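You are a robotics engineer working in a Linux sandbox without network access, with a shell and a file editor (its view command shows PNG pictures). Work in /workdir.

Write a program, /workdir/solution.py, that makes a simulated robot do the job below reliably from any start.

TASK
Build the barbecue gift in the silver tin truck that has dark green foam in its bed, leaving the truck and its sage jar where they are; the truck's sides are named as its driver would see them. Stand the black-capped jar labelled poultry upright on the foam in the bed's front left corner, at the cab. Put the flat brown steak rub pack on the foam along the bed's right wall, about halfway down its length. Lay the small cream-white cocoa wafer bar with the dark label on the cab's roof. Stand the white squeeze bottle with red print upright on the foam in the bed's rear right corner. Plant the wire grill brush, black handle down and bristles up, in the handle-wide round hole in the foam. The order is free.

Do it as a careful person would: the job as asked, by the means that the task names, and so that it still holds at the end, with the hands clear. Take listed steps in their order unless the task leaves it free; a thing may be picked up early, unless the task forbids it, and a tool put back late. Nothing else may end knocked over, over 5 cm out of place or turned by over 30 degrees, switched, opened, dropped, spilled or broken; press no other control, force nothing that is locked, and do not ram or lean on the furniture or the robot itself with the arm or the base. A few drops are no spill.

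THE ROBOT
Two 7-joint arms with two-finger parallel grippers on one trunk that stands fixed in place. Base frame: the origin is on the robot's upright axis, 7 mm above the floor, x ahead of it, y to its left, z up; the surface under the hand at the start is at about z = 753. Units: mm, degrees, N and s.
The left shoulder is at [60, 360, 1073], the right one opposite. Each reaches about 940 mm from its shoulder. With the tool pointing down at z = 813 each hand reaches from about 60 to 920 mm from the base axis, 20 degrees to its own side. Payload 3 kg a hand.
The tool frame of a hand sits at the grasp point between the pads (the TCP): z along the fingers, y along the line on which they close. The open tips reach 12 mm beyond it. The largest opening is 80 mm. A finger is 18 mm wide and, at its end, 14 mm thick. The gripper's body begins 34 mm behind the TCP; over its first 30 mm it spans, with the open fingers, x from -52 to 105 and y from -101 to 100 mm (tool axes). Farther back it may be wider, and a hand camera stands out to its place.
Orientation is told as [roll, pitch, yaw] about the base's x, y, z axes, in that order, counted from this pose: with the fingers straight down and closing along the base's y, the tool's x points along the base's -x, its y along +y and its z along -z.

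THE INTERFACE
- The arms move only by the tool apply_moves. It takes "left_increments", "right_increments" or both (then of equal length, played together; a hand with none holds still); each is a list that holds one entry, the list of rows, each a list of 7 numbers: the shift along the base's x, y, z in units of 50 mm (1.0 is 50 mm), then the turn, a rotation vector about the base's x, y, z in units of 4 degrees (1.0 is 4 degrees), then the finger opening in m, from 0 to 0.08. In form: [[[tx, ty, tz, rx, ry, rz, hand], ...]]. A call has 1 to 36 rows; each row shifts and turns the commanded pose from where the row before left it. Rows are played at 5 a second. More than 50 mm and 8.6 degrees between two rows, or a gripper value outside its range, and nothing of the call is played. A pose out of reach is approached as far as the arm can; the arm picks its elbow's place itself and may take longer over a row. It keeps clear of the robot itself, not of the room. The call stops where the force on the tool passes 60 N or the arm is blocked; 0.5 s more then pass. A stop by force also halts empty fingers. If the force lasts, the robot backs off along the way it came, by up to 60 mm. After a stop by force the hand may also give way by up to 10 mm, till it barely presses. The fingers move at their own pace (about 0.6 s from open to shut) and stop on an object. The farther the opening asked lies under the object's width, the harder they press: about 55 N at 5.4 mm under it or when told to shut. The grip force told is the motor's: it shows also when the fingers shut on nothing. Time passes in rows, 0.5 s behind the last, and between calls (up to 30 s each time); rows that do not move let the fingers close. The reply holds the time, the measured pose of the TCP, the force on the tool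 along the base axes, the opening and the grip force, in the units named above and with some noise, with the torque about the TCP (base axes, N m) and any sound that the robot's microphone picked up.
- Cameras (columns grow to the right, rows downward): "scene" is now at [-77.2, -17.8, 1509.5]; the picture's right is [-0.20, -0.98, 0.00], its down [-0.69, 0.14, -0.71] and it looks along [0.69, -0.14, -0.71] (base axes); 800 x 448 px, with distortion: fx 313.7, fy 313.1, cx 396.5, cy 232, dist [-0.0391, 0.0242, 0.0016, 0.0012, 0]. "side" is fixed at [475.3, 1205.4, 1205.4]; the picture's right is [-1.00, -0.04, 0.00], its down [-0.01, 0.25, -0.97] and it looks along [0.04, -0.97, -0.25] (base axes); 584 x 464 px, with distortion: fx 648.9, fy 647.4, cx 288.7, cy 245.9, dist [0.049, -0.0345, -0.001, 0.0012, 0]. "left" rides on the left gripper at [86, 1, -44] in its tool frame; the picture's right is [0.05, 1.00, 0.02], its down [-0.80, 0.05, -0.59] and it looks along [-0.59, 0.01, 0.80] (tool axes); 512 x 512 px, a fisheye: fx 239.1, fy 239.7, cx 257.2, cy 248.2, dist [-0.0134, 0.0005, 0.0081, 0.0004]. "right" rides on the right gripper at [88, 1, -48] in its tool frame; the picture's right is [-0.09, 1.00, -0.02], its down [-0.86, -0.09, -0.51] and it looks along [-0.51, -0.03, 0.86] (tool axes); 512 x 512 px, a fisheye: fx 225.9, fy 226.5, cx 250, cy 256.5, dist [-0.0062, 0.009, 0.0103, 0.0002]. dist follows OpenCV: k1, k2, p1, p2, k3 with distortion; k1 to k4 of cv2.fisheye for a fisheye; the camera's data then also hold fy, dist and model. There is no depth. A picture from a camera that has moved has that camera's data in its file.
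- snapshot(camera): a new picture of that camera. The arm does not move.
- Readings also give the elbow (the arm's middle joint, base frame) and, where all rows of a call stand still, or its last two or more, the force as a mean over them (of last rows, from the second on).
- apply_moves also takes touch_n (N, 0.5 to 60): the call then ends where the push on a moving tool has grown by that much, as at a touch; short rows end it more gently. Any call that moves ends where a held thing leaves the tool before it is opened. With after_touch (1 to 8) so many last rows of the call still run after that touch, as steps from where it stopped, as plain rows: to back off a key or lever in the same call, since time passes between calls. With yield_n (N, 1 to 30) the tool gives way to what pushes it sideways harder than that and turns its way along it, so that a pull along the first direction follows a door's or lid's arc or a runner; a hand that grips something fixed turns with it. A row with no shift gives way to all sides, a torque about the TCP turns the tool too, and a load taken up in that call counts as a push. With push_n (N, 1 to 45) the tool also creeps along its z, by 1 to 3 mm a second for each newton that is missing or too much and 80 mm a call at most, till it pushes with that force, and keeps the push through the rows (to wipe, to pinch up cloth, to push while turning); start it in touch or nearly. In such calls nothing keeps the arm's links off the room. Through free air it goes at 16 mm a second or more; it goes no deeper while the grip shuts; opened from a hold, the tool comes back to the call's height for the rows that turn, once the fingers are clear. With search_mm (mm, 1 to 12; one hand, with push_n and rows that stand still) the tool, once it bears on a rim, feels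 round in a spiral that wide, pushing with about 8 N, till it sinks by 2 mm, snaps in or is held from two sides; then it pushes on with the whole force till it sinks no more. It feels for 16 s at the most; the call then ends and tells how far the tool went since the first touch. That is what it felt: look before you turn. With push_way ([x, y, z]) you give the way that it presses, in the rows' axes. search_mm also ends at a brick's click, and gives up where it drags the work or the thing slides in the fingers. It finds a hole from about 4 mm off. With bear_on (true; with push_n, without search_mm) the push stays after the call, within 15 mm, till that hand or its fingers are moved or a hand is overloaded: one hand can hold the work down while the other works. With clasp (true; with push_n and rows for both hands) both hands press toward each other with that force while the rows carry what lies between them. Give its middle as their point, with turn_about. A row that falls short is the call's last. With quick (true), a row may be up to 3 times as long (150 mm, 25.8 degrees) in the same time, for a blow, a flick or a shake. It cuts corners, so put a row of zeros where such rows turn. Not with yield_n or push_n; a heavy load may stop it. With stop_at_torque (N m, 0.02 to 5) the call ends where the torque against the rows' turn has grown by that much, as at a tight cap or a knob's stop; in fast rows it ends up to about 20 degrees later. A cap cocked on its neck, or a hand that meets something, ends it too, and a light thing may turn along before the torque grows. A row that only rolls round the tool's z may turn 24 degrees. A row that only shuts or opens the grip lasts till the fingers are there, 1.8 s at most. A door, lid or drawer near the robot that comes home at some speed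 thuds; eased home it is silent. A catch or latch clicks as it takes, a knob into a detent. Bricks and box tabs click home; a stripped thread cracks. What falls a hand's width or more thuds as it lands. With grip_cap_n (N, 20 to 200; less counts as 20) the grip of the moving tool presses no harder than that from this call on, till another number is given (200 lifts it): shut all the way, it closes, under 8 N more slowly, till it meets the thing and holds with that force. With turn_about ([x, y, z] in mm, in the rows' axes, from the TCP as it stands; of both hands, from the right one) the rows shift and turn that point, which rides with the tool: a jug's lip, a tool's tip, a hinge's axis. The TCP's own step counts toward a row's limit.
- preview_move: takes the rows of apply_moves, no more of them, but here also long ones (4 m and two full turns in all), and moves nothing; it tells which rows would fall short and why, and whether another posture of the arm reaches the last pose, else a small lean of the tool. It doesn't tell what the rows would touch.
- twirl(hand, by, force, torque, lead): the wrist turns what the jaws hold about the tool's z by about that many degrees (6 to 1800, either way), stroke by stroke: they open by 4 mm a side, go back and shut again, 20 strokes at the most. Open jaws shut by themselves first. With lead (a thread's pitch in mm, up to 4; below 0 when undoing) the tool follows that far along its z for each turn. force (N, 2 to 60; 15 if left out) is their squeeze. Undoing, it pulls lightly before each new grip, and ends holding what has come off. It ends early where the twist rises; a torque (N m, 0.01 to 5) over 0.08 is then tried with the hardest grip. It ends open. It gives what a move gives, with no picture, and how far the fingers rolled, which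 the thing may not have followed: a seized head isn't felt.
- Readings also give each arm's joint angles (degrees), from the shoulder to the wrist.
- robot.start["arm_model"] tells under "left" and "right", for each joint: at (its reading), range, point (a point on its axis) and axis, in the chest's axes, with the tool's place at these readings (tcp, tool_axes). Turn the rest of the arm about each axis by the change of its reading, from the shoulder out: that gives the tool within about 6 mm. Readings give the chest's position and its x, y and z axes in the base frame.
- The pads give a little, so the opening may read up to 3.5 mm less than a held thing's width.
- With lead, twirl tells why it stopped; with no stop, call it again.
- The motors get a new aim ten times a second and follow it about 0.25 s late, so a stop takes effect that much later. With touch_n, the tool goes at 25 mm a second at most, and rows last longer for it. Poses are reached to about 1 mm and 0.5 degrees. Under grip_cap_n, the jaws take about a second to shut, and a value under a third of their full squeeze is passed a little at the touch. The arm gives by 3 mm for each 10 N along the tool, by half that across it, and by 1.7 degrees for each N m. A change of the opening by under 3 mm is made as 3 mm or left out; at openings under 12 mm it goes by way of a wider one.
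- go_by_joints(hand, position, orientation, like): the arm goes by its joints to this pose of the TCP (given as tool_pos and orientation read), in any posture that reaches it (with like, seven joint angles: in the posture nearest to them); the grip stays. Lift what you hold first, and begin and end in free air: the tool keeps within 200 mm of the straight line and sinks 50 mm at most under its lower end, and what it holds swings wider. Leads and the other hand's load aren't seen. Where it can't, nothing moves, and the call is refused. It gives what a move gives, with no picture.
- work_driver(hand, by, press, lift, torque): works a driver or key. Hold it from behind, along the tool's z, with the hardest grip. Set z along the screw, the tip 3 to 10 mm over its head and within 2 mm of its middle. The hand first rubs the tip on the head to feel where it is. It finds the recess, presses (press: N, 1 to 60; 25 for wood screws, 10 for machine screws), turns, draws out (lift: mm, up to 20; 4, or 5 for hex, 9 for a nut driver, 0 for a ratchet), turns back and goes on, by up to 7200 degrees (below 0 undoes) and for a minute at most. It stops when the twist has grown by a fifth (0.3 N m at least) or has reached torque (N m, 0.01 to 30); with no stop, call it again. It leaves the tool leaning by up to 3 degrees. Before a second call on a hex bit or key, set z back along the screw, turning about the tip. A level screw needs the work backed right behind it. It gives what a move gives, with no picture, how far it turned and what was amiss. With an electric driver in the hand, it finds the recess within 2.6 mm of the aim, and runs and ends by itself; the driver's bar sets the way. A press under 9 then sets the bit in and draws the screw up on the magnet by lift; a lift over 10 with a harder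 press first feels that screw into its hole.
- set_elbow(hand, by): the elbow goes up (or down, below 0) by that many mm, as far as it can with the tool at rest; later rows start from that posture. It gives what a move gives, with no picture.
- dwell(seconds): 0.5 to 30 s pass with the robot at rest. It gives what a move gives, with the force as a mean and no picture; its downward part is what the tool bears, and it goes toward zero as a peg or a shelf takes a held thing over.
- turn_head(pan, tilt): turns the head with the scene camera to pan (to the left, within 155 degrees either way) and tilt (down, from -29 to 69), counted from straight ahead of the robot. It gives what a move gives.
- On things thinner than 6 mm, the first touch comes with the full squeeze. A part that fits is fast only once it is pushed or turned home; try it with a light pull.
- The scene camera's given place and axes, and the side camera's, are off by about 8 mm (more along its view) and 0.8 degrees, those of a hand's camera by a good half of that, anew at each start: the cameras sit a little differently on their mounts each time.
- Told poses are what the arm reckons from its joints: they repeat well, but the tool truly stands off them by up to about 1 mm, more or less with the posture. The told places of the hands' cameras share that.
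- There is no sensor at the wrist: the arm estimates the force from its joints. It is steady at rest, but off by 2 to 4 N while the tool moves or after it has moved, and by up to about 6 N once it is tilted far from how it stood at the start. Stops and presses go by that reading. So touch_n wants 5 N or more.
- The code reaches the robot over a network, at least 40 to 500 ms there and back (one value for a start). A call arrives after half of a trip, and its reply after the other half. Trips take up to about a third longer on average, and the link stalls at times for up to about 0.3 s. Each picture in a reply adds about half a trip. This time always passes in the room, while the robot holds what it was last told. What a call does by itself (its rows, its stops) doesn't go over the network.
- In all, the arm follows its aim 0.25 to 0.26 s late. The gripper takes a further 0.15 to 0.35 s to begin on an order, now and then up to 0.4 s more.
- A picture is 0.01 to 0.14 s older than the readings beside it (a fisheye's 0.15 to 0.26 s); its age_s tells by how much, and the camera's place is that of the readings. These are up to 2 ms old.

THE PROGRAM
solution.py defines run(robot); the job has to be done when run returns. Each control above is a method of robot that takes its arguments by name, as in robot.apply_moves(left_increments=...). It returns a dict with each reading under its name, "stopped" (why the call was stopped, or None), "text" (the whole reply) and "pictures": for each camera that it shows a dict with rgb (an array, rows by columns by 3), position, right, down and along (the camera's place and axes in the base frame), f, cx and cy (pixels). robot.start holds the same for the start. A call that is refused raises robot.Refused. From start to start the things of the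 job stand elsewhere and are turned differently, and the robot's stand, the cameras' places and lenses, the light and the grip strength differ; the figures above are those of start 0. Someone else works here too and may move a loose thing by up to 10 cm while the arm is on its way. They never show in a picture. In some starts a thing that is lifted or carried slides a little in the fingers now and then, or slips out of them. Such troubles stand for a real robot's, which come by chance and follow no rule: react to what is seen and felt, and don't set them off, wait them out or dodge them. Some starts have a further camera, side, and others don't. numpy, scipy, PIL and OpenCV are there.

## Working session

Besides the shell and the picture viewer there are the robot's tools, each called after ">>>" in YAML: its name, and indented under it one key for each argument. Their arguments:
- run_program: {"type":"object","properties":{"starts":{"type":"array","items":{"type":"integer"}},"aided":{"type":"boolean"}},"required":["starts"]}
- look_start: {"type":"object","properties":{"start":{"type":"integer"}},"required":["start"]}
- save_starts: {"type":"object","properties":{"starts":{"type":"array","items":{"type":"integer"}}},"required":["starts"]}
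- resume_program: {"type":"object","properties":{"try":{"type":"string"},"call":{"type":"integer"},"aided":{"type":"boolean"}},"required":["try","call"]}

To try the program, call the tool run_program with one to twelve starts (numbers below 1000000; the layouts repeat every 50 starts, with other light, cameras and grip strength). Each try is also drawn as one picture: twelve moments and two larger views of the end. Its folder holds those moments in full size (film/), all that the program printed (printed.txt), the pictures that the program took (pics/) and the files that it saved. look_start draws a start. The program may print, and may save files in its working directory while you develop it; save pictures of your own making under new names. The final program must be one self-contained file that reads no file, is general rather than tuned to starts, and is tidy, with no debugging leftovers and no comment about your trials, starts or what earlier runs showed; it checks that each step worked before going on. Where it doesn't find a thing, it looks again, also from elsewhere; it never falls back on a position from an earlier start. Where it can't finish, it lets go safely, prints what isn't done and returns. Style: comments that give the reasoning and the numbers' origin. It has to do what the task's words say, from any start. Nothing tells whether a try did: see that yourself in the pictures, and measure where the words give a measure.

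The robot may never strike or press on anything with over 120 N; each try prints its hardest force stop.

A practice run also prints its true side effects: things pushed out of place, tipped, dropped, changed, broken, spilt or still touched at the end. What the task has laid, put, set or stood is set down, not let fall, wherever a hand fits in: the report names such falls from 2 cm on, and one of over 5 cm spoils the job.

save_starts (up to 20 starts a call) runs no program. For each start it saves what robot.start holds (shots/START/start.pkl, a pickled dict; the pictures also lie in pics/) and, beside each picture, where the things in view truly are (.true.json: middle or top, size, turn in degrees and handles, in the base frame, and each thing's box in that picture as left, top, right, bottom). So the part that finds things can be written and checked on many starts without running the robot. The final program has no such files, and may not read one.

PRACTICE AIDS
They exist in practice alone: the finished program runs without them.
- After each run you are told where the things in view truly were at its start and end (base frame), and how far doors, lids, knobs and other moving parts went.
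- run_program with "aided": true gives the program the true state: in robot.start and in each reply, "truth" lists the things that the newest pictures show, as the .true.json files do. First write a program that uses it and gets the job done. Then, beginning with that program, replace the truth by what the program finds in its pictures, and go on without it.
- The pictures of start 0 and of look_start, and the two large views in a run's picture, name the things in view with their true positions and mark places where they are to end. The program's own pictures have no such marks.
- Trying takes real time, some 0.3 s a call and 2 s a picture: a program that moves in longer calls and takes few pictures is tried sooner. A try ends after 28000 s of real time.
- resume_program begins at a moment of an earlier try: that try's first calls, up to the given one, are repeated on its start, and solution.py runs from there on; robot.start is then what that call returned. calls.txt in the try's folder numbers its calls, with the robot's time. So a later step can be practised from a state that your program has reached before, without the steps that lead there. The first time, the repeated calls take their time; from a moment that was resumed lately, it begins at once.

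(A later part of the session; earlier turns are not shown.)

```bash
cd /workdir && cat src/b_things.py
```

```text
from a_camera import *
# ----------------------------------------------------------------------------------------------
# The things. Each has its own frame: z up as it is to stand, the origin in the middle of its foot.
# All sizes are measured on the things themselves.
# ----------------------------------------------------------------------------------------------

FOAM, RIM, ROOF = 48, 66, 121       # the truck's levels over the table
SLIDE = 16                          # a thing can slide down by nearly a finger's width and still be held


def grips(height, tilts, short=0.0):
    """Tool poses in a thing's frame: closing along its y, `short` before its axis."""
    return [pose(leaning(0, tilt), (-short, 0, height)) for tilt in tilts]


def from_either_end(height, short=0.0):
    """Grips from above on a lying thing, with the camera towards its top or its foot."""
    ends = pose(), pose(turn("x", 180), (0, 0, 2 * height))
    return [end @ grip for grip in grips(height, (95, 115), short) for end in ends]


def lying(half_thickness):
    """The pose of a thing that lies on its +x side."""
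    return pose(turn("y", 90), (0, 0, half_thickness))


def rectangle(xs, ys, z):
    return loop(lattice(xs, ys, [z])[[0, 1, 3, 2]])


def dotted(segments, pitch=2.5):
    """Pairs of a point and a direction along segments."""
    starts, ends = np.moveaxis(np.asarray(segments, float), 1, 0)
    counts = np.maximum(1, np.round(np.linalg.norm(ends - starts, axis=1) / pitch)).astype(int)
    owner = np.repeat(np.arange(len(counts)), counts)
    shares = (np.cumsum(counts)[owner] - np.arange(len(owner)) - 0.5) / counts[owner]
    runs = (ends - starts)[owner]
    return np.stack([starts[owner] + shares[:, None] * runs, unit(runs)], 1)


class Setback(Exception):
    """A step did not work out; the caller looks again and tries anew."""


class Thing:
    name = ""
    solids = []             # its shape, for keeping clear of it
    outlined = 1            # so many of the solids have the very outline that pictures show
    lines = None            # sharp lines to go by where the outline is faint
    is_round = False
    is_dark = True          # darker than the table, so its outline is known to be light outside
    is_faint = False        # nearly of the table's own colour, and not to be told from it in strong light
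    middle = (0, 0, 0)
    rests = [pose()]        # the ways in which it may rest on the table, the usual one first
    lean = 0                # how freely a fit may tilt it, once it has been handled
    marks = {}              # kind of surface (its main one first): points where it shows
    side_marks = {}         # those to go by instead when it has fallen over
    around = None           # points just outside it
    rough = None            # lines, one of which runs over a pattern that the thing's other end lacks
    least_merit = 0.35      # about midway between what it earns in pictures and what other things do
    step_back = 0           # how far the hand draws back for its first look before it takes the thing
    width = 0               # between the fingers
    play = 14               # how much wider they open to let go
    squeeze = 200           # the grip's cap, in N
    most_slide = SLIDE      # a touch so much too early still counts as standing in its place
    grips = []              # the best first
    lying_grips = []        # further ones that only serve to lay it down elsewhere
    goal = pose()           # in the truck's frame ...
    recess = 0              # ... so deep under the foam's top

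    def __init__(self, where=None):
        self.pose = where
        self.handled = False
        self.placed = False     # it has been put in the truck ...
        self.confirmed = False  # ... and seen there afterwards
        self.astray = False     # it may be anywhere near its pose
        self.false_alarms = 0   # how often it was missed and then found where it had been

    @property
    def place(self):
        return apply(self.pose, self.middle)

    @property
    def has_fallen(self):
        return all(abs(self.pose[2, 2] - other[2, 2]) > 0.5 for other in (self.rests[0], self.goal))

    @property
    def gape(self):
        """The opening with which the fingers come for it."""
        return min(80, self.width + 36)

    def doubt(self):
        """A picture doesn't show it at its pose. After two false alarms, that side just shows it badly."""
        if self.false_alarms < 2:
            self.astray = True
            raise Setback(f"the {self.name} isn't where it was")

    def grips_for(self, goal):
        return self.grips if goal[2, 2] > 0.9 else self.lying_grips + self.grips

    def marks_at(self, where):
        return self.side_marks if self.side_marks and where[2, 2] < 0.9 else self.marks

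    def has_heading(self, where):
        return not self.is_round or where[2, 2] < 0.9

    def distance(self, points):
        local = apply(inverse(self.pose), points)
        return np.min([solid.distance(local) for solid in self.solids], 0)

    def contains(self, points):
        local = apply(inverse(self.pose), points)
        return any(solid.distance(local).min() < -5 for solid in self.solids[:self.outlined])

    def hides(self, eye, points):
        return hidden(self.solids[:self.outlined], *(apply(inverse(self.pose), p) for p in (eye, points)))

    def skin(self):
        return np.vstack([solid.skin() for solid in self.solids])

    def spins(self):
        """The turns about its own z that make no difference to a grip."""
        return [pose(turn("z", angle)) for angle in range(0, 360, 15 if self.is_round else 180)]

    def edges(self, eye):
        """Points on the edges that a picture from the eye shows, each with the edge's direction."""
        if self.lines is None:
            return self.outline(eye)
        dots = dotted(self.lines)
        return dots[~hidden(self.solids, eye, dots[:, 0] + 2 * UP)]

    def outline(self, eye):
        solids = self.solids[:self.outlined]
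        parts = []
        for solid in solids:
            ahead = unit(solid.corners.mean(0) - eye)
            across = unit(np.cross(ahead, np.eye(3)[np.abs(ahead).argmin()]))
            flat = (solid.corners - eye) @ np.array([across, np.cross(ahead, across), ahead]).T
            hull = cv2.convexHull((1000 * flat[:, :2] / flat[:, 2:]).astype(np.float32), returnPoints=False)
            dots = dotted(loop(solid.corners[hull[:, 0]]))
            parts.append(dots[~hidden([s for s in solids if s is not solid], eye, dots[:, 0])])
        return np.vstack(parts)

    def halo(self, eye):
        """Points 5 mm outside its outline."""
        dots = self.outline(eye)
        return dots[:, 0] + 5 * unit(np.cross(dots[:, 1], dots[:, 0] - eye))


class Truck(Thing):
    """The origin is under the round hole; x points to the cab and y to the driver's left."""
    name = "truck"
    solids = [Box((-112, 172), (-109, 57), (0, FOAM - 1)),                              # fenders and foam
              Box((61, 113), (-82, 30), (0, ROOF)), Box((113, 165), (-80, 28), (0, 85)),        # cab, hood
              Box((-108, 61), (-90, -82), (0, 62)), Box((-108, 61), (-95, -90), (0, RIM)),      # right wall
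              Box((-109, -107), (-82, 30), (0, 64)),                                    # tailgate
              Box((-108, 61), (29, 43), (0, 64)), Box((-108, 36), (24, 48), (0, 79)),   # left wall, tufts
              Cylinder(22, (FOAM, 147), (-83, 2))]                                      # the sage jar
    outlined = len(solids)
    lines = np.vstack([
        rectangle((61.3, 112.8), (-82, 30.6), ROOF - 0.6),
        [[(-104, y, z), (56, y, z)] for y, z in ((-82.1, 61.6), (-95.4, RIM))],         # the flared right rim
        [[(40, y, z), (58, y, z)] for y, z in ((29.2, 62.5), (42.7, RIM))],             # the left one
        [[(-108.2, -78, 64), (-108.2, 20, 64)]],                                        # the tailgate
        rectangle((-17.2, 23.1), (-48.1, -40), FOAM), [[(-26.2, 0, FOAM), (-26.2, 16, FOAM)]],  # slots
        loop(circle(12.4, FOAM - 0.4, 40))])                             # the round hole
    is_dark = False
    middle = (0, -26, FOAM)
    marks = {"dark": np.vstack([lattice((-95, -50, 0, 50), (-70, -40, -10), [56]), [[-83, 2, 136]] * 3]),
             "tin": np.vstack([lattice((72, 102), (-70, -26, 18), [112]), lattice([140], (-50, 0), [56])])}
    around = np.vstack([lattice([-130], (-70, -26, 18), [56]), lattice((-90, -20, 50), [-115], [56]),
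                        lattice((-90, -30), [-80], [112]), lattice([87], (-105, 55), [112])])
    least_merit = 0.45
    touched = False         # since its pose was last taken


class Bar(Thing):
    name = "cocoa wafer bar"
    solids = [Box((-30, 30), (-12, 12), (2, 11)), Box((-42.5, 42.5), (-14, 14), (6, 7))]
    outlined = 2
    lines = np.vstack([                                                                 # the label and its emblem
        loop(np.array([(-13, -10, 12), (28, -10, 12), (36, -11, 7.5), (36, 11, 7.5), (28, 10, 12), (-9, 10, 12)])),
        loop(np.array([(-33, -8, 9), (-21, -7, 12), (-21, 7, 12), (-33, 8, 9)]))])
    is_dark = False
    middle = (0, 0, 6)
    marks = {"teal": np.vstack([lattice((-26, -6, 12, 31), (-5, 5), [11]), lattice((-6, 31), [0], [11])])}
    around = np.vstack([lattice((-26, 0, 30), (-19, 19), [11]), lattice((-43, 45), (-5, 5), [9])])
    least_merit = 0.47
    width = 28
    play = 10
    squeeze = 20
    grips = grips(16.5, (15, 25, 35))
    goal = pose(turn("z", -90), (88, -28, ROOF))


class Pack(Thing):
    name = "steak rub pack"
    solids = [Box((-5.5, 5.5), (-20, 20), (0, 85)), Box((-1.5, 1.5), (-20, 20), (80, 96))]
    outlined = 2
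    middle = (0, 0, 48)
    rests = [pose(), lying(6), lying(20) @ pose(turn("z", 90))]
    marks = {"brown": np.vstack([lattice([0], (-14, 0, 14), (44, 60, 76, 88)), lattice([0], (-17, 17), [20])])}
    around = np.vstack([lattice((-18, 18), (-9, 9), [76]), lattice([0], (-29, 29), (20, 76)),
                        lattice([0], (-10, 10), (-10, 112))])
    rough = [[(x, -14, z), (x, 14, z)] for x, z in ((-3, 3), (-3, 4.5))]       # speckles; the seal is plain
    squeeze = 20
    step_back = 160             # from straight above, its glossy faces just mirror the table
    most_slide = 11             # with 14 mm it would stand on the wall
    grips = grips(77, (25, 32, 40, 15)) + grips(76, (52, 62, 75, 88), 11)
    lying_grips = from_either_end(45, 12)
    goal = pose(turn("z", -90), (-12, -70, FOAM))       # 6 mm from the wall

    @property
    def is_on_edge(self):
        """Fallen on a long edge, it is taken by its faces."""
        return abs(self.pose[2, 1]) > 0.7

    @property
    def width(self):
        return 12 if self.is_on_edge else 40

    def grips_for(self, goal):
        return [pose(turn("z", 90 * self.is_on_edge)) @ grip for grip in super().grips_for(goal)]


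class Jar(Thing):
    name = "poultry jar"
    solids = [Cylinder(21.5, (82, 96)), Cylinder(21, (1, 74))]
    outlined = 2
    is_round = True
    middle = (0, 0, 50)
    rests = [pose(), lying(21.5)]
    marks = {"dark": np.vstack([circle(15, 88, 8), [[0, 0, 88], [0, 0, 12]]])}
    side_marks = {"black": lattice([-17], (-14, 0, 14), (85, 93)),                      # the cap
                  "ochre": lattice([-17], (-14, 0, 14), (57, 65))}                      # a band under the neck
    around = np.vstack([circle(32, 88, 8), circle(34, 44, 4), [[0, 0, 120]]])
    least_merit = 0.33
    width = 44
    grips = grips(88, (20, 30)) + grips(96, (20, 30, 40)) + grips(89, (70, 80))
    lying_grips = from_either_end(48, 2)
    goal = pose(place=(37.5, 1.8, 43))
    recess = 5


class Bottle(Thing):
    name = "squeeze bottle"
    solids = [Cylinder(26.5, (2, 153)), Cylinder(19, (158, 180)), Cylinder(4.5, (180, 216))]
    outlined = 3
    is_round = True
    is_dark = False
    middle = (0, 0, 80)
    rests = [pose(), lying(26.5)]
    marks = {"bluish": np.vstack([circle(14, z, 4) for z in (8, 40, 72, 104, 136, 168)])}
    around = np.vstack([*(circle(38, z, 8) for z in (30, 120)), [[0, 0, -14], [0, -30, 178], [0, 30, 178]]])
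    is_faint = True
    lean = 0.4                  # it may come to rest 3 degrees off the upright
    least_merit = 0.47
    width = 53
    squeeze = 30
    grips = grips(140, (78, 86, 72), 2)       # with less tilt the camera would come to the nozzle
    lying_grips = from_either_end(85, 2) + from_either_end(50, 2)
    goal = pose(place=(-77.8, -51.5, 45))
    recess = 3


class Brush(Thing):
    name = "grill brush"
    solids = [Barrel((11.3, 0), (13, 88), (11.8, 134)), Barrel((13, 134), (13, 157), (10, 160)),
              Box((-3, 3), (-28, 28), (160, 260)), Box((-12, 12), (-80, 80), (260, 350))]
    outlined = 2
    is_round = True
    middle = (0, 0, 80)
    rests = [lying(13)]
    marks = {"dark": lattice([0], (-5, 5), np.linspace(8, 152, 7)), "wiry": lattice([0], (-10, 10), (305, 325))}
    around = np.vstack([lattice([0], (-22, 22), (20, 80, 140)), lattice([0], (-7, 7), (-12, 176))])
    rough = [[(0, 6 * side, 170), (0, 18.5 * side, 232)] for side in (-1, 1)]      # the twisted stem
    least_merit = 0.4
    width = 26
    grips = grips(149, (80, 85, 76), 3)       # with less tilt its upper end would hide its foot from the camera
    lying_grips = from_either_end(145, 4) + from_either_end(100, 4)
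    goal = pose(place=(0, 0, 17))
    recess = 31
```

```bash
cd /workdir && cat src/c_sight.py; cat lg.sh
```

```text
from b_things import *
# ----------------------------------------------------------------------------------------------
# Finding things
# ----------------------------------------------------------------------------------------------

NEAREST, FARTHEST = 200, 1050       # what is nearer lies beside the trunk, what is farther is out of reach


def edges_near(view, thing, where, reach, screens, light_outside):
    """Pairs points of the thing's outline with the strongest edge within `reach` pixels of each.

    Gives the points (in the thing's frame), the outline's normals, the edges' pixels and weights.
    """
    dots = thing.edges(apply(inverse(where), view.eye))
    points = apply(where, dots[:, 0])
    pixels = view.project(points)
    shown = sample(view.open_sight, pixels[None])[0] > 0.99
    for screen in screens:
        shown &= ~screen.hides(view.eye, points)
    along = view.project(apply(where, dots[:, 0] + dots[:, 1])) - pixels
    scale = np.linalg.norm(along, axis=1)       # pixels to a mm of outline
    along = unit(along)
    normal = np.c_[along[:, 1], -along[:, 0]]
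    steps = np.arange(-reach - 1, reach + 1.1, 0.5)
    across = pixels[:, None] + steps[:, None] * normal[:, None]
    profile = np.mean([sample(view.shades, across + k * along[:, None]) for k in (-1.5, 0, 1.5)], 0)
    slope = np.gradient(profile, 0.5, axis=1)
    strength = ndimage.gaussian_filter1d(np.sqrt((slope ** 2).mean(2)), 1.0, axis=1)
    if light_outside:
        strength *= np.where(slope.sum(2) > 0, 1, 0.2)
    before, here, after = strength[:, :-2], strength[:, 1:-1], strength[:, 2:]
    peaks = here * (here >= before) * (here > after) * (sample(view.open_sight, across)[:, 1:-1] > 0.99)
    best = np.arange(len(dots)), np.argmax(np.sqrt(peaks) * np.exp(-0.7 * (steps[1:-1] / reach) ** 2), 1)
    bend = np.minimum(before[best] - 2 * here[best] + after[best], -1e-9)
    offset = steps[1:-1][best[1]] + np.clip(0.25 * (before[best] - after[best]) / bend, -0.25, 0.25)
    # The grain's slopes stay under about 0.004; one of 0.015 is an edge beyond doubt.
    sure = np.clip((peaks[best] - 0.004) / 0.011, 0, 1)
    columns = dots[:, 0], normal, pixels + offset[:, None] * normal, sure, np.minimum(scale, 1.5)
    return [column[shown] for column in columns]


def fit(thing, where, views, spread, screens=(), pivot=None, reaches=(7, 5, 3, 2, 2), on_table=True):
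    """Moves a pose till the thing's outline lies on the pictures' edges.

    `spread` is how far it may shift along and turn about the axes of `pivot` (by default the
    base's, at the thing's middle). Gives the pose and the share of the outline that has an edge.
    """
    pivot = pose(place=apply(where, thing.middle)) if pivot is None else pivot
    spread, start, change = np.array(spread, float), inverse(pivot) @ where, np.zeros(6)
    for reach in reaches:
        found = [edges_near(view, thing, where, reach, screens, on_table and thing.is_dark) for view in views]
        sure, length = (np.concatenate([columns[k] for columns in found]) for k in (3, 4))
        if length.sum() < 12:
            return where, 0.0

        def misses(x):
            trial = pivot @ nudge(x * spread) @ start
            return np.concatenate([((view.project(apply(trial, points)) - edges) * normals).sum(1)
                                   for view, (points, normals, edges, _, _) in zip(views, found)])

        miss = misses(change)
        effect = np.array([misses(change + 0.01 * step) - miss for step in np.eye(6)]).T / 0.01
        for _ in range(6):
            weight = sure * length / (1 + (3 * miss / reach) ** 2) ** 2
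            step = -np.linalg.solve((effect.T * weight) @ effect + np.eye(6), (effect.T * weight) @ miss + change)
            change, miss = change + step, miss + effect @ step
        where = pivot @ nudge(change * spread) @ start
    return where, float((np.sqrt(sure) * length * (np.abs(miss) < 1.3)).sum() / length.sum())


def likeness(thing, where, views, screens=()):
    """How far the pictures show the thing's colour inside its outline and another just outside."""
    kind, marks = next(iter(thing.marks_at(where).items()))
    sums = np.zeros((2, 2))
    for view in views:
        eye = apply(inverse(where), view.eye)
        for row, points in zip(sums, (apply(where, marks), apply(where, thing.halo(eye)))):
            pixels = view.project(points)[None]
            shown = sample(view.open_sight, pixels)[0] / (eye @ eye)        # near pictures count most
            for screen in screens:
                shown *= ~screen.hides(view.eye, points)
            row += (shown * sample(view.kinds[kind], pixels)[0]).sum(), shown.sum()
    inside, outside = sums[:, 0] / (sums[:, 1] + 1e-9)
    return np.clip((inside - outside) / 0.3, 0, 1) if thing.is_faint else inside * (1 - outside) ** 2


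def roughness(thing, where, views):
    """How much the brightness flickers all along one of the thing's rough lines."""
    if not thing.rough or where[2, 2] > 0.9:
        return 1.0
    points = apply(where, [np.linspace(start, end, 48) for start, end in thing.rough])
    flicker, count = 0, 1e-9
    for view in views:
        pixels = view.project(points)
        grey = sample(view.shades, pixels).mean(2)
        shown = ndimage.minimum_filter1d(sample(view.open_sight, pixels), 9) / ((points - view.eye) ** 2).sum(2)
        flicker += np.minimum(np.abs(grey - ndimage.gaussian_filter1d(grey, 3)), 0.03) * shown
        count += shown
    return np.percentile(ndimage.uniform_filter1d(flicker / count, 5), 20, axis=1).max()


def judge(thing, guess, views, screens):
    """Fits a guess along the table. Gives its merit, from 0 to 1, and the pose."""
    is_truck = isinstance(thing, Truck)     # it tells the table's height, and its ends swing far
    lean = thing.lean if thing.handled and guess[2, 2] > 0.9 else 0
    spread = 10, 10, 10 * (is_truck and len(views) > 3), lean, lean, 10 * thing.has_heading(guess)
    where, edged = fit(thing, guess, views, spread, screens, reaches=(12, 9) * is_truck + (7, 5, 3, 2, 2))
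    inner = apply(where, np.vstack([thing.middle, (0, 0, 8), *thing.marks.values()]))
    if any(other.contains(inner) for other in screens if not (other.placed or thing.placed)):
        return 0.0, where                   # two things can't be in one place
    return edged * np.sqrt(likeness(thing, where, views, screens)), where


def fit_in_hand(thing, hold, view):
    """How a thing sits in the fingers. It can only slide along the pads and turn between them.

    Gives the share of its outline that has an edge, and its pose in the tool's frame.
    """
    trials = []
    for tilt, drop in itertools.product(range(-40, 13, 2), (-9, -4.5, 0, 4.5)):
        guess = view.tool @ pose(turn("y", tilt)) @ hold @ pose(place=drop * UP)
        where, edged = fit(thing, guess, [view], (2, 0.5, 2, 0.5, 2, 0.5), pivot=view.tool, reaches=(9, 5, 3, 2),
                           on_table=False)
        eye = apply(inverse(where), view.eye)
        around = thing.halo(eye)
        pixels = view.project(apply(where, around[~hidden(thing.solids[:2], eye, 3 * around - 2 * eye)]))[None]
        bare = sample(view.kinds["table"], pixels).sum() / (sample(view.open_sight, pixels).sum() + 20)
        trials.append((edged * np.sqrt(bare), inverse(view.tool) @ where))
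    edged, found = max(trials, key=merit_of)
    # The camera looks along it, and so can't tell how far it has slid lengthwise; the touch will.
    return edged, found @ pose(place=(inverse(found) - inverse(hold))[2, 3] * UP)


def stem_shift(hold, before, after):
    """How far the held brush's stem seems to have moved between two pictures; its foot moves 5 times as far."""
    pitch, rim = 0.3, 8
    points = apply(hold, lattice([0], pitch * np.arange(-40, 40), np.arange(160, 200, pitch))).reshape(80, -1, 3)
    patches = [sample(view.shades, before.project(apply(before.tool, points))).mean(2) for view in (before, after)]
    old, new = (patch - cv2.GaussianBlur(patch, (0, 0), 3) for patch in patches)
    best = cv2.minMaxLoc(cv2.matchTemplate(old, new[rim:-rim, rim:-rim], cv2.TM_CCOEFF_NORMED))[3]
    return pitch * np.linalg.norm(np.subtract(best, rim))


class Survey:
    """What several pictures agree on, level by level over the table."""
    PITCH = 4.0

    def __init__(self, views, table, middle=(580, 30), radius=720):
        self.views, self.table = views, table
        # The grid goes on beyond the radius, as the brush does beyond its middle, but not beyond the table.
        axes = [np.arange(m - h, m + h, self.PITCH) for m, h in zip(middle, np.minimum(radius + 260, (520, 720)))]
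        self.grid = np.stack(np.meshgrid(*axes, [table], indexing="ij"), -1)[:, :, 0]
        x, y, _ = np.moveaxis(self.grid, 2, 0)
        self.within = (np.hypot(x - middle[0], y - middle[1]) < radius) & (x > NEAREST) & (np.hypot(x, y) < FARTHEST)
        self.levels = {}

    def level(self, height):
        """For each kind of surface, the share of the pictures that show it at each point."""
        height = self.PITCH * round(height / self.PITCH)
        if height not in self.levels:
            count, sums = 0, {}
            for view in self.views:
                pixels = view.project(self.grid + height * UP)
                count = count + sample(view.open_sight, pixels)
                for kind, mask in view.kinds.items():
                    sums[kind] = sums.get(kind, 0) + sample(mask, pixels)
            self.levels[height] = {kind: total / (count + 0.5) for kind, total in sums.items()}
        return self.levels[height]

    def score_marks(self, thing, attitude):
        """How well the thing's marks fit at each point of the grid."""
        def shares(kind, points):
            return [np.roll(self.level(z)[kind], (round(-x / self.PITCH), round(-y / self.PITCH)), (0, 1))
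                    for x, y, z in apply(attitude, points) if z > 0]

        marks, around = thing.marks_at(attitude), thing.around
        if attitude[2, 2] < 0.9:        # a point just over a lying thing has it behind in every picture
            around = around[np.abs((around - thing.middle) @ attitude[2, :3]) < 10]
        main, *others = (np.mean(shares(kind, points), 0) for kind, points in marks.items())
        # Something larger of the same colour shows it at one of the points around, at least.
        score = np.maximum(0, main - 0.7 * np.max(shares(next(iter(marks)), around), 0))
        return score * np.prod(others, 0) * np.mean(shares("table", around), 0)

    def score_flanks(self, thing, attitude):
        """For a cylinder of the table's own colour: how much of its two flanks shows as an edge."""
        body = thing.solids[0]
        axis = apply(attitude, lattice([0], [0], np.linspace(body.zs[0] + 12, body.zs[1] - 8, 6)))
        inside = self.level(axis[3, 2])
        likely = self.within & (np.maximum(inside["table"], inside["tin"]) - inside["dark"] > 0.35)
        centres = self.grid[likely][:, None] + axis
        hits, count = 0, 0
        for view in self.views:
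            across = body.radius * unit(np.cross(centres[:, :1] - view.eye, attitude[:3, 2]))
            for flank in (centres + across, centres - across):
                pixels = view.project(flank)
                run = pixels[:, -1] - pixels[:, 0]
                way = np.round(np.arctan2(run[:, 0], -run[:, 1]) * 8 / np.pi).astype(int) % 8
                columns, rows = np.moveaxis(np.clip(np.round(pixels).astype(int), 0, min(view.rgb.shape[:2]) - 1), 2, 0)
                weight = view.open_sight[rows, columns] * np.minimum(1, np.linalg.norm(run, axis=1) / 50)[:, None]
                hits = hits + (view.edge_ways[way[:, None], rows, columns] * weight).sum(1)
                count = count + weight.sum(1)
        score = np.zeros(likely.shape, np.float32)
        score[likely] = hits / (count + 8)
        return score

    def guesses(self, thing, rest, score, count):
        """The likeliest poses of a thing that rests in a given way, at least 30 mm apart."""
        rest = shifted(rest, apply(rest, thing.middle) * [-1, -1, 0])
        yaws = np.arange(0, 360, 5) if thing.has_heading(rest) else [0]
        attitudes = [pose(turn("z", yaw)) @ rest for yaw in yaws]
        scores = np.array([score(thing, attitude) for attitude in attitudes])
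        scores = ndimage.uniform_filter(scores, (3, 1, 1), mode="wrap")
        best = cv2.GaussianBlur(scores.max(0), (0, 0), 0.6) * self.within
        for _ in range(count):
            at = np.unravel_index(best.argmax(), best.shape)
            if best[at] > 0:
                yield shifted(attitudes[scores[:, at[0], at[1]].argmax()], self.grid[at])
            best[np.linalg.norm(self.grid - self.grid[at], axis=-1) < 30] = 0

    def sightings(self, thing, screens, rests, count=4):
        """Pairs of merit and pose for all that looks like the thing, the best first."""
        def judged(guess, yaw=0, along=0, across=0):
            guess = turned(guess, apply(guess, thing.middle), yaw) @ pose(place=(0, across, along))
            merit, where = judge(thing, guess, self.views, screens)
            # A few glimpses may match by chance.
            seen = sum(sample(view.open_sight, view.project(apply(where, skin))[None]).mean() for view in self.views)
            return merit * min(1, seen / min(3, 0.7 * len(self.views))), where

        def polished(best):
            """A fit may have caught on a shadow's edge or slid along a flank, so it is tried from all round."""
            changes = [(yaw,) for yaw in (-20, -8, 8, 20)]
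            if best[1][2, 2] < 0.9:
                changes += [(0, along) for along in (-22, -11, 11, 22)] + [(0, 0, across) for across in (-7, 7)]
            for _ in range(2):
                best = max([best] + [judged(best[1], *change) for change in changes], key=merit_of)
            return best

        skin = thing.skin()
        scores = [self.score_marks] + [self.score_flanks] * thing.is_faint
        guesses = [guess for rest, score in itertools.product(rests, scores)
                   for guess in self.guesses(thing, rest, score, count)]
        found = []
        for best in sorted(map(judged, guesses), key=merit_of, reverse=True):
            if best[0] < 0.5 * thing.least_merit or any(
                    np.linalg.norm(apply(best[1] - other, thing.middle)) < 40 and np.allclose(other[2], best[1][2], atol=0.5)
                    for _, other in found):
                continue
            if thing.has_heading(best[1]):
                best = polished(best)
                best = max(best, polished(judged(best[1], 180)),        # the marks may mistake one end for the other
                           key=lambda way: way[0] ** 4 * roughness(thing, way[1], self.views))
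            found.append(best)
        return sorted((entry for entry in found if entry[0] > thing.least_merit), key=merit_of, reverse=True)


def merit_of(sighting):
    return sighting[0]


class Clutter:
    """The other things on the table, which are colourful: the space that is so in most pictures."""
    CELL = 2 * Survey.PITCH
    # The far right of the table has a black glue gun and a clear glass of glue sticks, which no colour gives away.
    GLUE_CORNER = Box((570, 900), (-1000, -470), (-1, 115))

    def __init__(self, survey, things):
        heights = np.arange(0, 130, self.CELL)
        self.cells = cells = survey.grid[::2, ::2, None] + heights[:, None] * UP
        full = np.dstack([survey.level(z)["gaudy"][::2, ::2] > 0.66 for z in heights])
        full = np.logical_and.accumulate(full, axis=2)          # nothing floats
        bare = cv2.medianBlur(survey.level(0)["table"], 5)[::2, ::2] > 0.45
        for thing in things:
            full &= thing.distance(cells) > 14
        self.fill(full | (self.GLUE_CORNER.distance(cells - survey.table * UP) < 0))
        self.ground = cells[:, :, 0]
        self.elbow_room = ndimage.distance_transform_edt(np.pad(bare, 1), self.CELL)[1:-1, 1:-1]

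    def fill(self, full):
        self.full = full
        self.gaps = ndimage.distance_transform_edt(~np.pad(full, ((0, 0), (0, 0), (0, 22))), self.CELL)

    def flatten_round(self, thing):
        """Pictures from above can't tell a sheet from a mound; round a thing, the fingers' touch may have to."""
        self.fill(self.full & (thing.distance(self.cells) > 70))

    def distance(self, points):
        return ndimage.map_coordinates(self.gaps, self.cells_at(points), order=1, mode="nearest")

    def share_under(self, points):
        """The share of the points that are over clutter."""
        return np.mean(self.distance(points * [1, 1, 0]) < self.CELL)

    def room_at(self, points):
        """How far the bare table reaches round the spot under each point."""
        return ndimage.map_coordinates(self.elbow_room, self.cells_at(points)[:2], order=1)

    def cells_at(self, points):
        return np.moveaxis((points - self.ground[0, 0]) / self.CELL, -1, 0)


# The lines of print on a jar's label: height on the jar, size of the small letters, length and blackness.
COMMON_PRINT = [(55.5, 3, 28, 0.8), (23.5, 3, 19, 0.9)]     # the brand and three leaves
LABELS = {"Poultry Seasoning": [(43.5, 4, 23, 1), (35.5, 4, 32, 1)],
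          "Garlic Powder": [(43, 5, 26, 1), (32, 5, 32, 1)],
          "Smoked Paprika": [(43.5, 5, 32, 1), (33, 5, 32, 1)]}


def unrolled(jar, view, bearings, heights):
    """The brightness of the jar's side, laid flat, and how squarely each spot of it is seen."""
    angle, height = np.meshgrid(np.radians(bearings), heights)
    outward = np.dstack([np.cos(angle), np.sin(angle), 0 * angle])
    points = jar.pose[:3, 3] + 21.2 * outward + height[..., None] * UP
    pixels = view.project(points)
    facing = (unit(view.eye - points) * outward).sum(2) * sample(view.open_sight, pixels)
    return sample(view.rgb / view.white, pixels, cv2.INTER_CUBIC).mean(2), facing


def label_bearing(jar, views):
    """Where the white label, 115 degrees of the dark jar's round, most likely faces."""
    bearings = np.arange(0, 360, 3)
    light, count = 0.4 * 0.01, 0.01     # a side that no picture shows counts as middling grey
    for view in views:
        grey, facing = unrolled(jar, view, bearings, np.arange(22, 62, 4))
        weight = np.maximum(0, facing - 0.25) * (300 / np.linalg.norm(view.eye - jar.place)) ** 2
        light, count = light + (np.minimum(grey, 0.6) * weight).mean(0), count + weight.mean(0)
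    return bearings[ndimage.uniform_filter1d(light / count, 115 // 3, mode="wrap").argmax()]


def reads_poultry(jar, view):
    """How much better the label's print matches "Poultry Seasoning" than the other jars' names.

    Single letters blur, but the lines' lengths and spacing tell the names apart: the right one
    gives about 0.1 and a wrong one about -0.2. Where no label is legible, it gives 0.
    """
    pitch = 0.5
    seen_from = heading(view.eye - jar.place)
    grey, _ = unrolled(jar, view, seen_from + np.degrees(np.arange(-34, 34, pitch) / 21.2), np.arange(8, 72, pitch))
    grey = cv2.GaussianBlur(grey, (0, 0), 1)
    paper = cv2.morphologyEx(grey, cv2.MORPH_CLOSE, np.ones((19, 5)))
    ink = cv2.GaussianBlur(1 - grey / (paper + 0.01), (0, 0), 3, sigmaY=1).astype(np.float32)
    matches = {}
    for name, lines in LABELS.items():
        for stretch, slant in itertools.product((0.94, 1, 1.06), (-0.06, 0, 0.06)):     # the jar's place is a little off
            along, up = np.meshgrid(np.arange(-19, 19.1, pitch), np.arange(20, 60, pitch))
            up = 40 + (up - 40) * stretch + slant * along
            layout = sum(density * (np.abs(along) < length / 2) * (np.abs(up - z) < size / 2)
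                         for z, size, length, density in [*lines, *COMMON_PRINT])
            layout = cv2.GaussianBlur(layout.astype(np.float32), (0, 0), 3, sigmaY=2)
            matches[name] = max(matches.get(name, 0), cv2.matchTemplate(ink, layout, cv2.TM_CCOEFF_NORMED).max())
    is_legible = max(matches.values()) > 0.72
    return is_legible * (matches.pop("Poultry Seasoning") - max(matches.values()))
# lg.sh run_start from to [grep]
awk -v a=$2 -v b=$3 '$1>=a && $1<=b' runs/$1/log.txt | sed -E 's/\[[ 0-9-]+\] F/F/; s/  +/ /g; s/\[ /[/g; s/stopped in row ([0-9]+).*hand\)?:?/STOP\1/' | grep -E "${4:-.}" | cut -c1-170
```

```bash
cd /workdir && sh lg.sh 019_start11 200 250; echo ...; sh lg.sh 019_start11 345 365; grep -E "RES|EST" runs/019_start11/log.txt | head -20; tail -20 runs/019_start11/printed.txt
```

```text
 200.0 . l swing [743.5 186.5 965.1] F [0.5 3.1 -1.3] o 38.2 0.0 
 201.2 look 17 look_into_truck cocoa wafer bar
 201.2 FIT truck 2 0.85 [2.9 0.1]
 201.2 FIT cocoa wafer bar 2 0.74 [1.9 1.8]
 201.2 INSPECT err [-0.3 0.1 -1. ] yaw -0.0 [1]
 201.2 DELIVER steak rub pack
 201.2 PLAN left steak rub pack to [891. 163. 813.] 5.6: 1.4 1.7 tilt 40 az -90 2.3s
 205.4 . l fingers [743.5 186.8 965.1] F [2. 3.1 -1.6] o 76.2 0.0 
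 205.4 NOWAY left [320. -341. 988.] 0 [208.]
 205.4 NOWAY left [320. -341. 1078.] 0 [281.]
 207.2 . l swing [676.6 46. 971. ] F [2.9 4. -0.8] o 76.2 0.0 
 208.6 . l swing [609.8 -94.6 976.4] F [2.9 2.3 -2.4] o 76.2 0.0 
 209.8 . l swing [543.7 -233.6 982.4] F [1.8 2.6 -1.7] o 76.2 0.1 
 211.5 . l swing [476.3 -374.5 988.3] F [-1.2 1.8 -3.3] o 76.2 0.0 
 212.7 look 18 pick_up steak rub pack
 212.7 follow steak rub pack None err [0.8 0.4 -1. ] yaw -0.5
 214.5 . l swing [476.2 -374.8 888.3] F [2.1 3.2 -0.2] o 76.2 0.0 
 215.6 look 19 pick_up steak rub pack
 215.6 follow steak rub pack None err [0.6 0.2 -1. ] yaw 0.3
 217.4 . l slide [477.1 -371.6 887.7] F [2.2 3.2 -1.1] o 76.2 0.1 
 220.4 . l feel [515. -381.6 842.3] F [1.6 3.2 -2.4] o 76.2 0.1 
 224.3 . l fingers [514.7 -381.6 842.1] F [1.7 3.2 -2.3] o 40.0 16.5 
 225.9 . l slide [514.9 -381.3 886.9] F [1.7 3.5 -0.7] o 40.0 16.1 inhand [-18.5 -0.2 22.2] tilt 0
 228.2 . l swing [515.2 -380.9 971.9] F [1.9 4. -0.2] o 40.0 15.9 inhand [-18.6 0.2 22.1] tilt 0
 229.7 . l swing [645.4 -324.6 972.1] F [0.7 2.5 -2.5] o 40.0 16.0 inhand [-18.5 0.6 21.2] tilt 1
 231.1 . l swing [744.4 -242.5 970.8] F [2.9 4.1 -3.8] o 40.0 16.1 inhand [-18.3 0.6 21.1] tilt 5
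 232.4 . l swing [825.6 -166. 974.1] F [1.3 2.7 -3.4] o 40.0 16.1 inhand [-18.3 0.2 21.8] tilt 9
 234.1 . l swing [889. -36.9 952.8] F [1.7 1.5 -2.4] o 31.0 0.1 stopped (left hand): the held inhand [-174.4 43.4 83. ] tilt 90
 234.1 SETBACK the steak rub pack slipped out of the fingers
 234.1 PRINT Setback: the steak rub pack slipped out of the fingers
 235.8 TRUE MOVE steak rub pack [0. 0. -2.] tilt 90
 239.6 . l feel [886.3 -35.5 880.4] F [2.7 3. -2.6] o 0.0 31.7 
 241.5 . l fingers [886.3 -36.3 880.7] F [2.3 2.9 -1.9] o 76.2 0.0 
 244.5 . l feel [859. -28.9 933. ] F [0.7 2.3 -2.7] o 76.2 0.1 
 245.8 . l swing [858.7 -29.6 983. ] F [2.2 4.5 -2.6] o 76.2 0.1 
 248.2 . l swing [842.3 48.3 982.9] F [3.2 0.9 -1.5] o 76.2 0.0 
...
 347.0 . r swing [480.8 -739.1 1044.6] F [0.7 -1.4 -0.6] o 66.8 0.0 
 347.0 PLAN right steak rub pack to [572. 62. 765.] 6.2: 1.1 1.6 tilt 62 az 78 6.7s
 350.2 . r fingers [479.8 -740.2 1044.6] F [-0.4 -1.9 -0.2] o 75.8 0.1 
 353.2 . r swing [650.7 -456.8 994.1] F [-0.3 -1.1 0.3] o 75.8 0.1 
 356.1 . r swing [594.9 -79.8 934.9] F [1. -1.6 -0.7] o 75.8 0.0 
 357.3 look 27 pick_up steak rub pack
 357.3 follow steak rub pack None err [0.1 0.2 -1. ] yaw 0.3
 359.8 TRUE MOVE steak rub pack [9. 12. 0.] tilt 90
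 359.8 . r swing [754.3 -70.3 834.8] F [-1.2 -1.7 0.3] o 75.8 0.1 
 361.0 TRUE MOVE steak rub pack [46. 57. 0.] tilt 90
 361.0 look 28 pick_up steak rub pack
 361.0 SETBACK the steak rub pack isn't where it was
 361.0 PRINT Setback: the steak rub pack isn't where it was
 361.0 DELIVER steak rub pack
 363.2 . r swing [753.8 -70. 919. ] F [0. -1. 0.7] o 75.8 0.0 
Not done: the steak rub pack is not in the truck.
RES bar [3, 1, 0]/0 pack [-162, -25, -90]/90 jar [1, 0, 0]/0 bottle [-1, -3, 0]/2 brush [1, 0, 0]/0 setbacks 9
```

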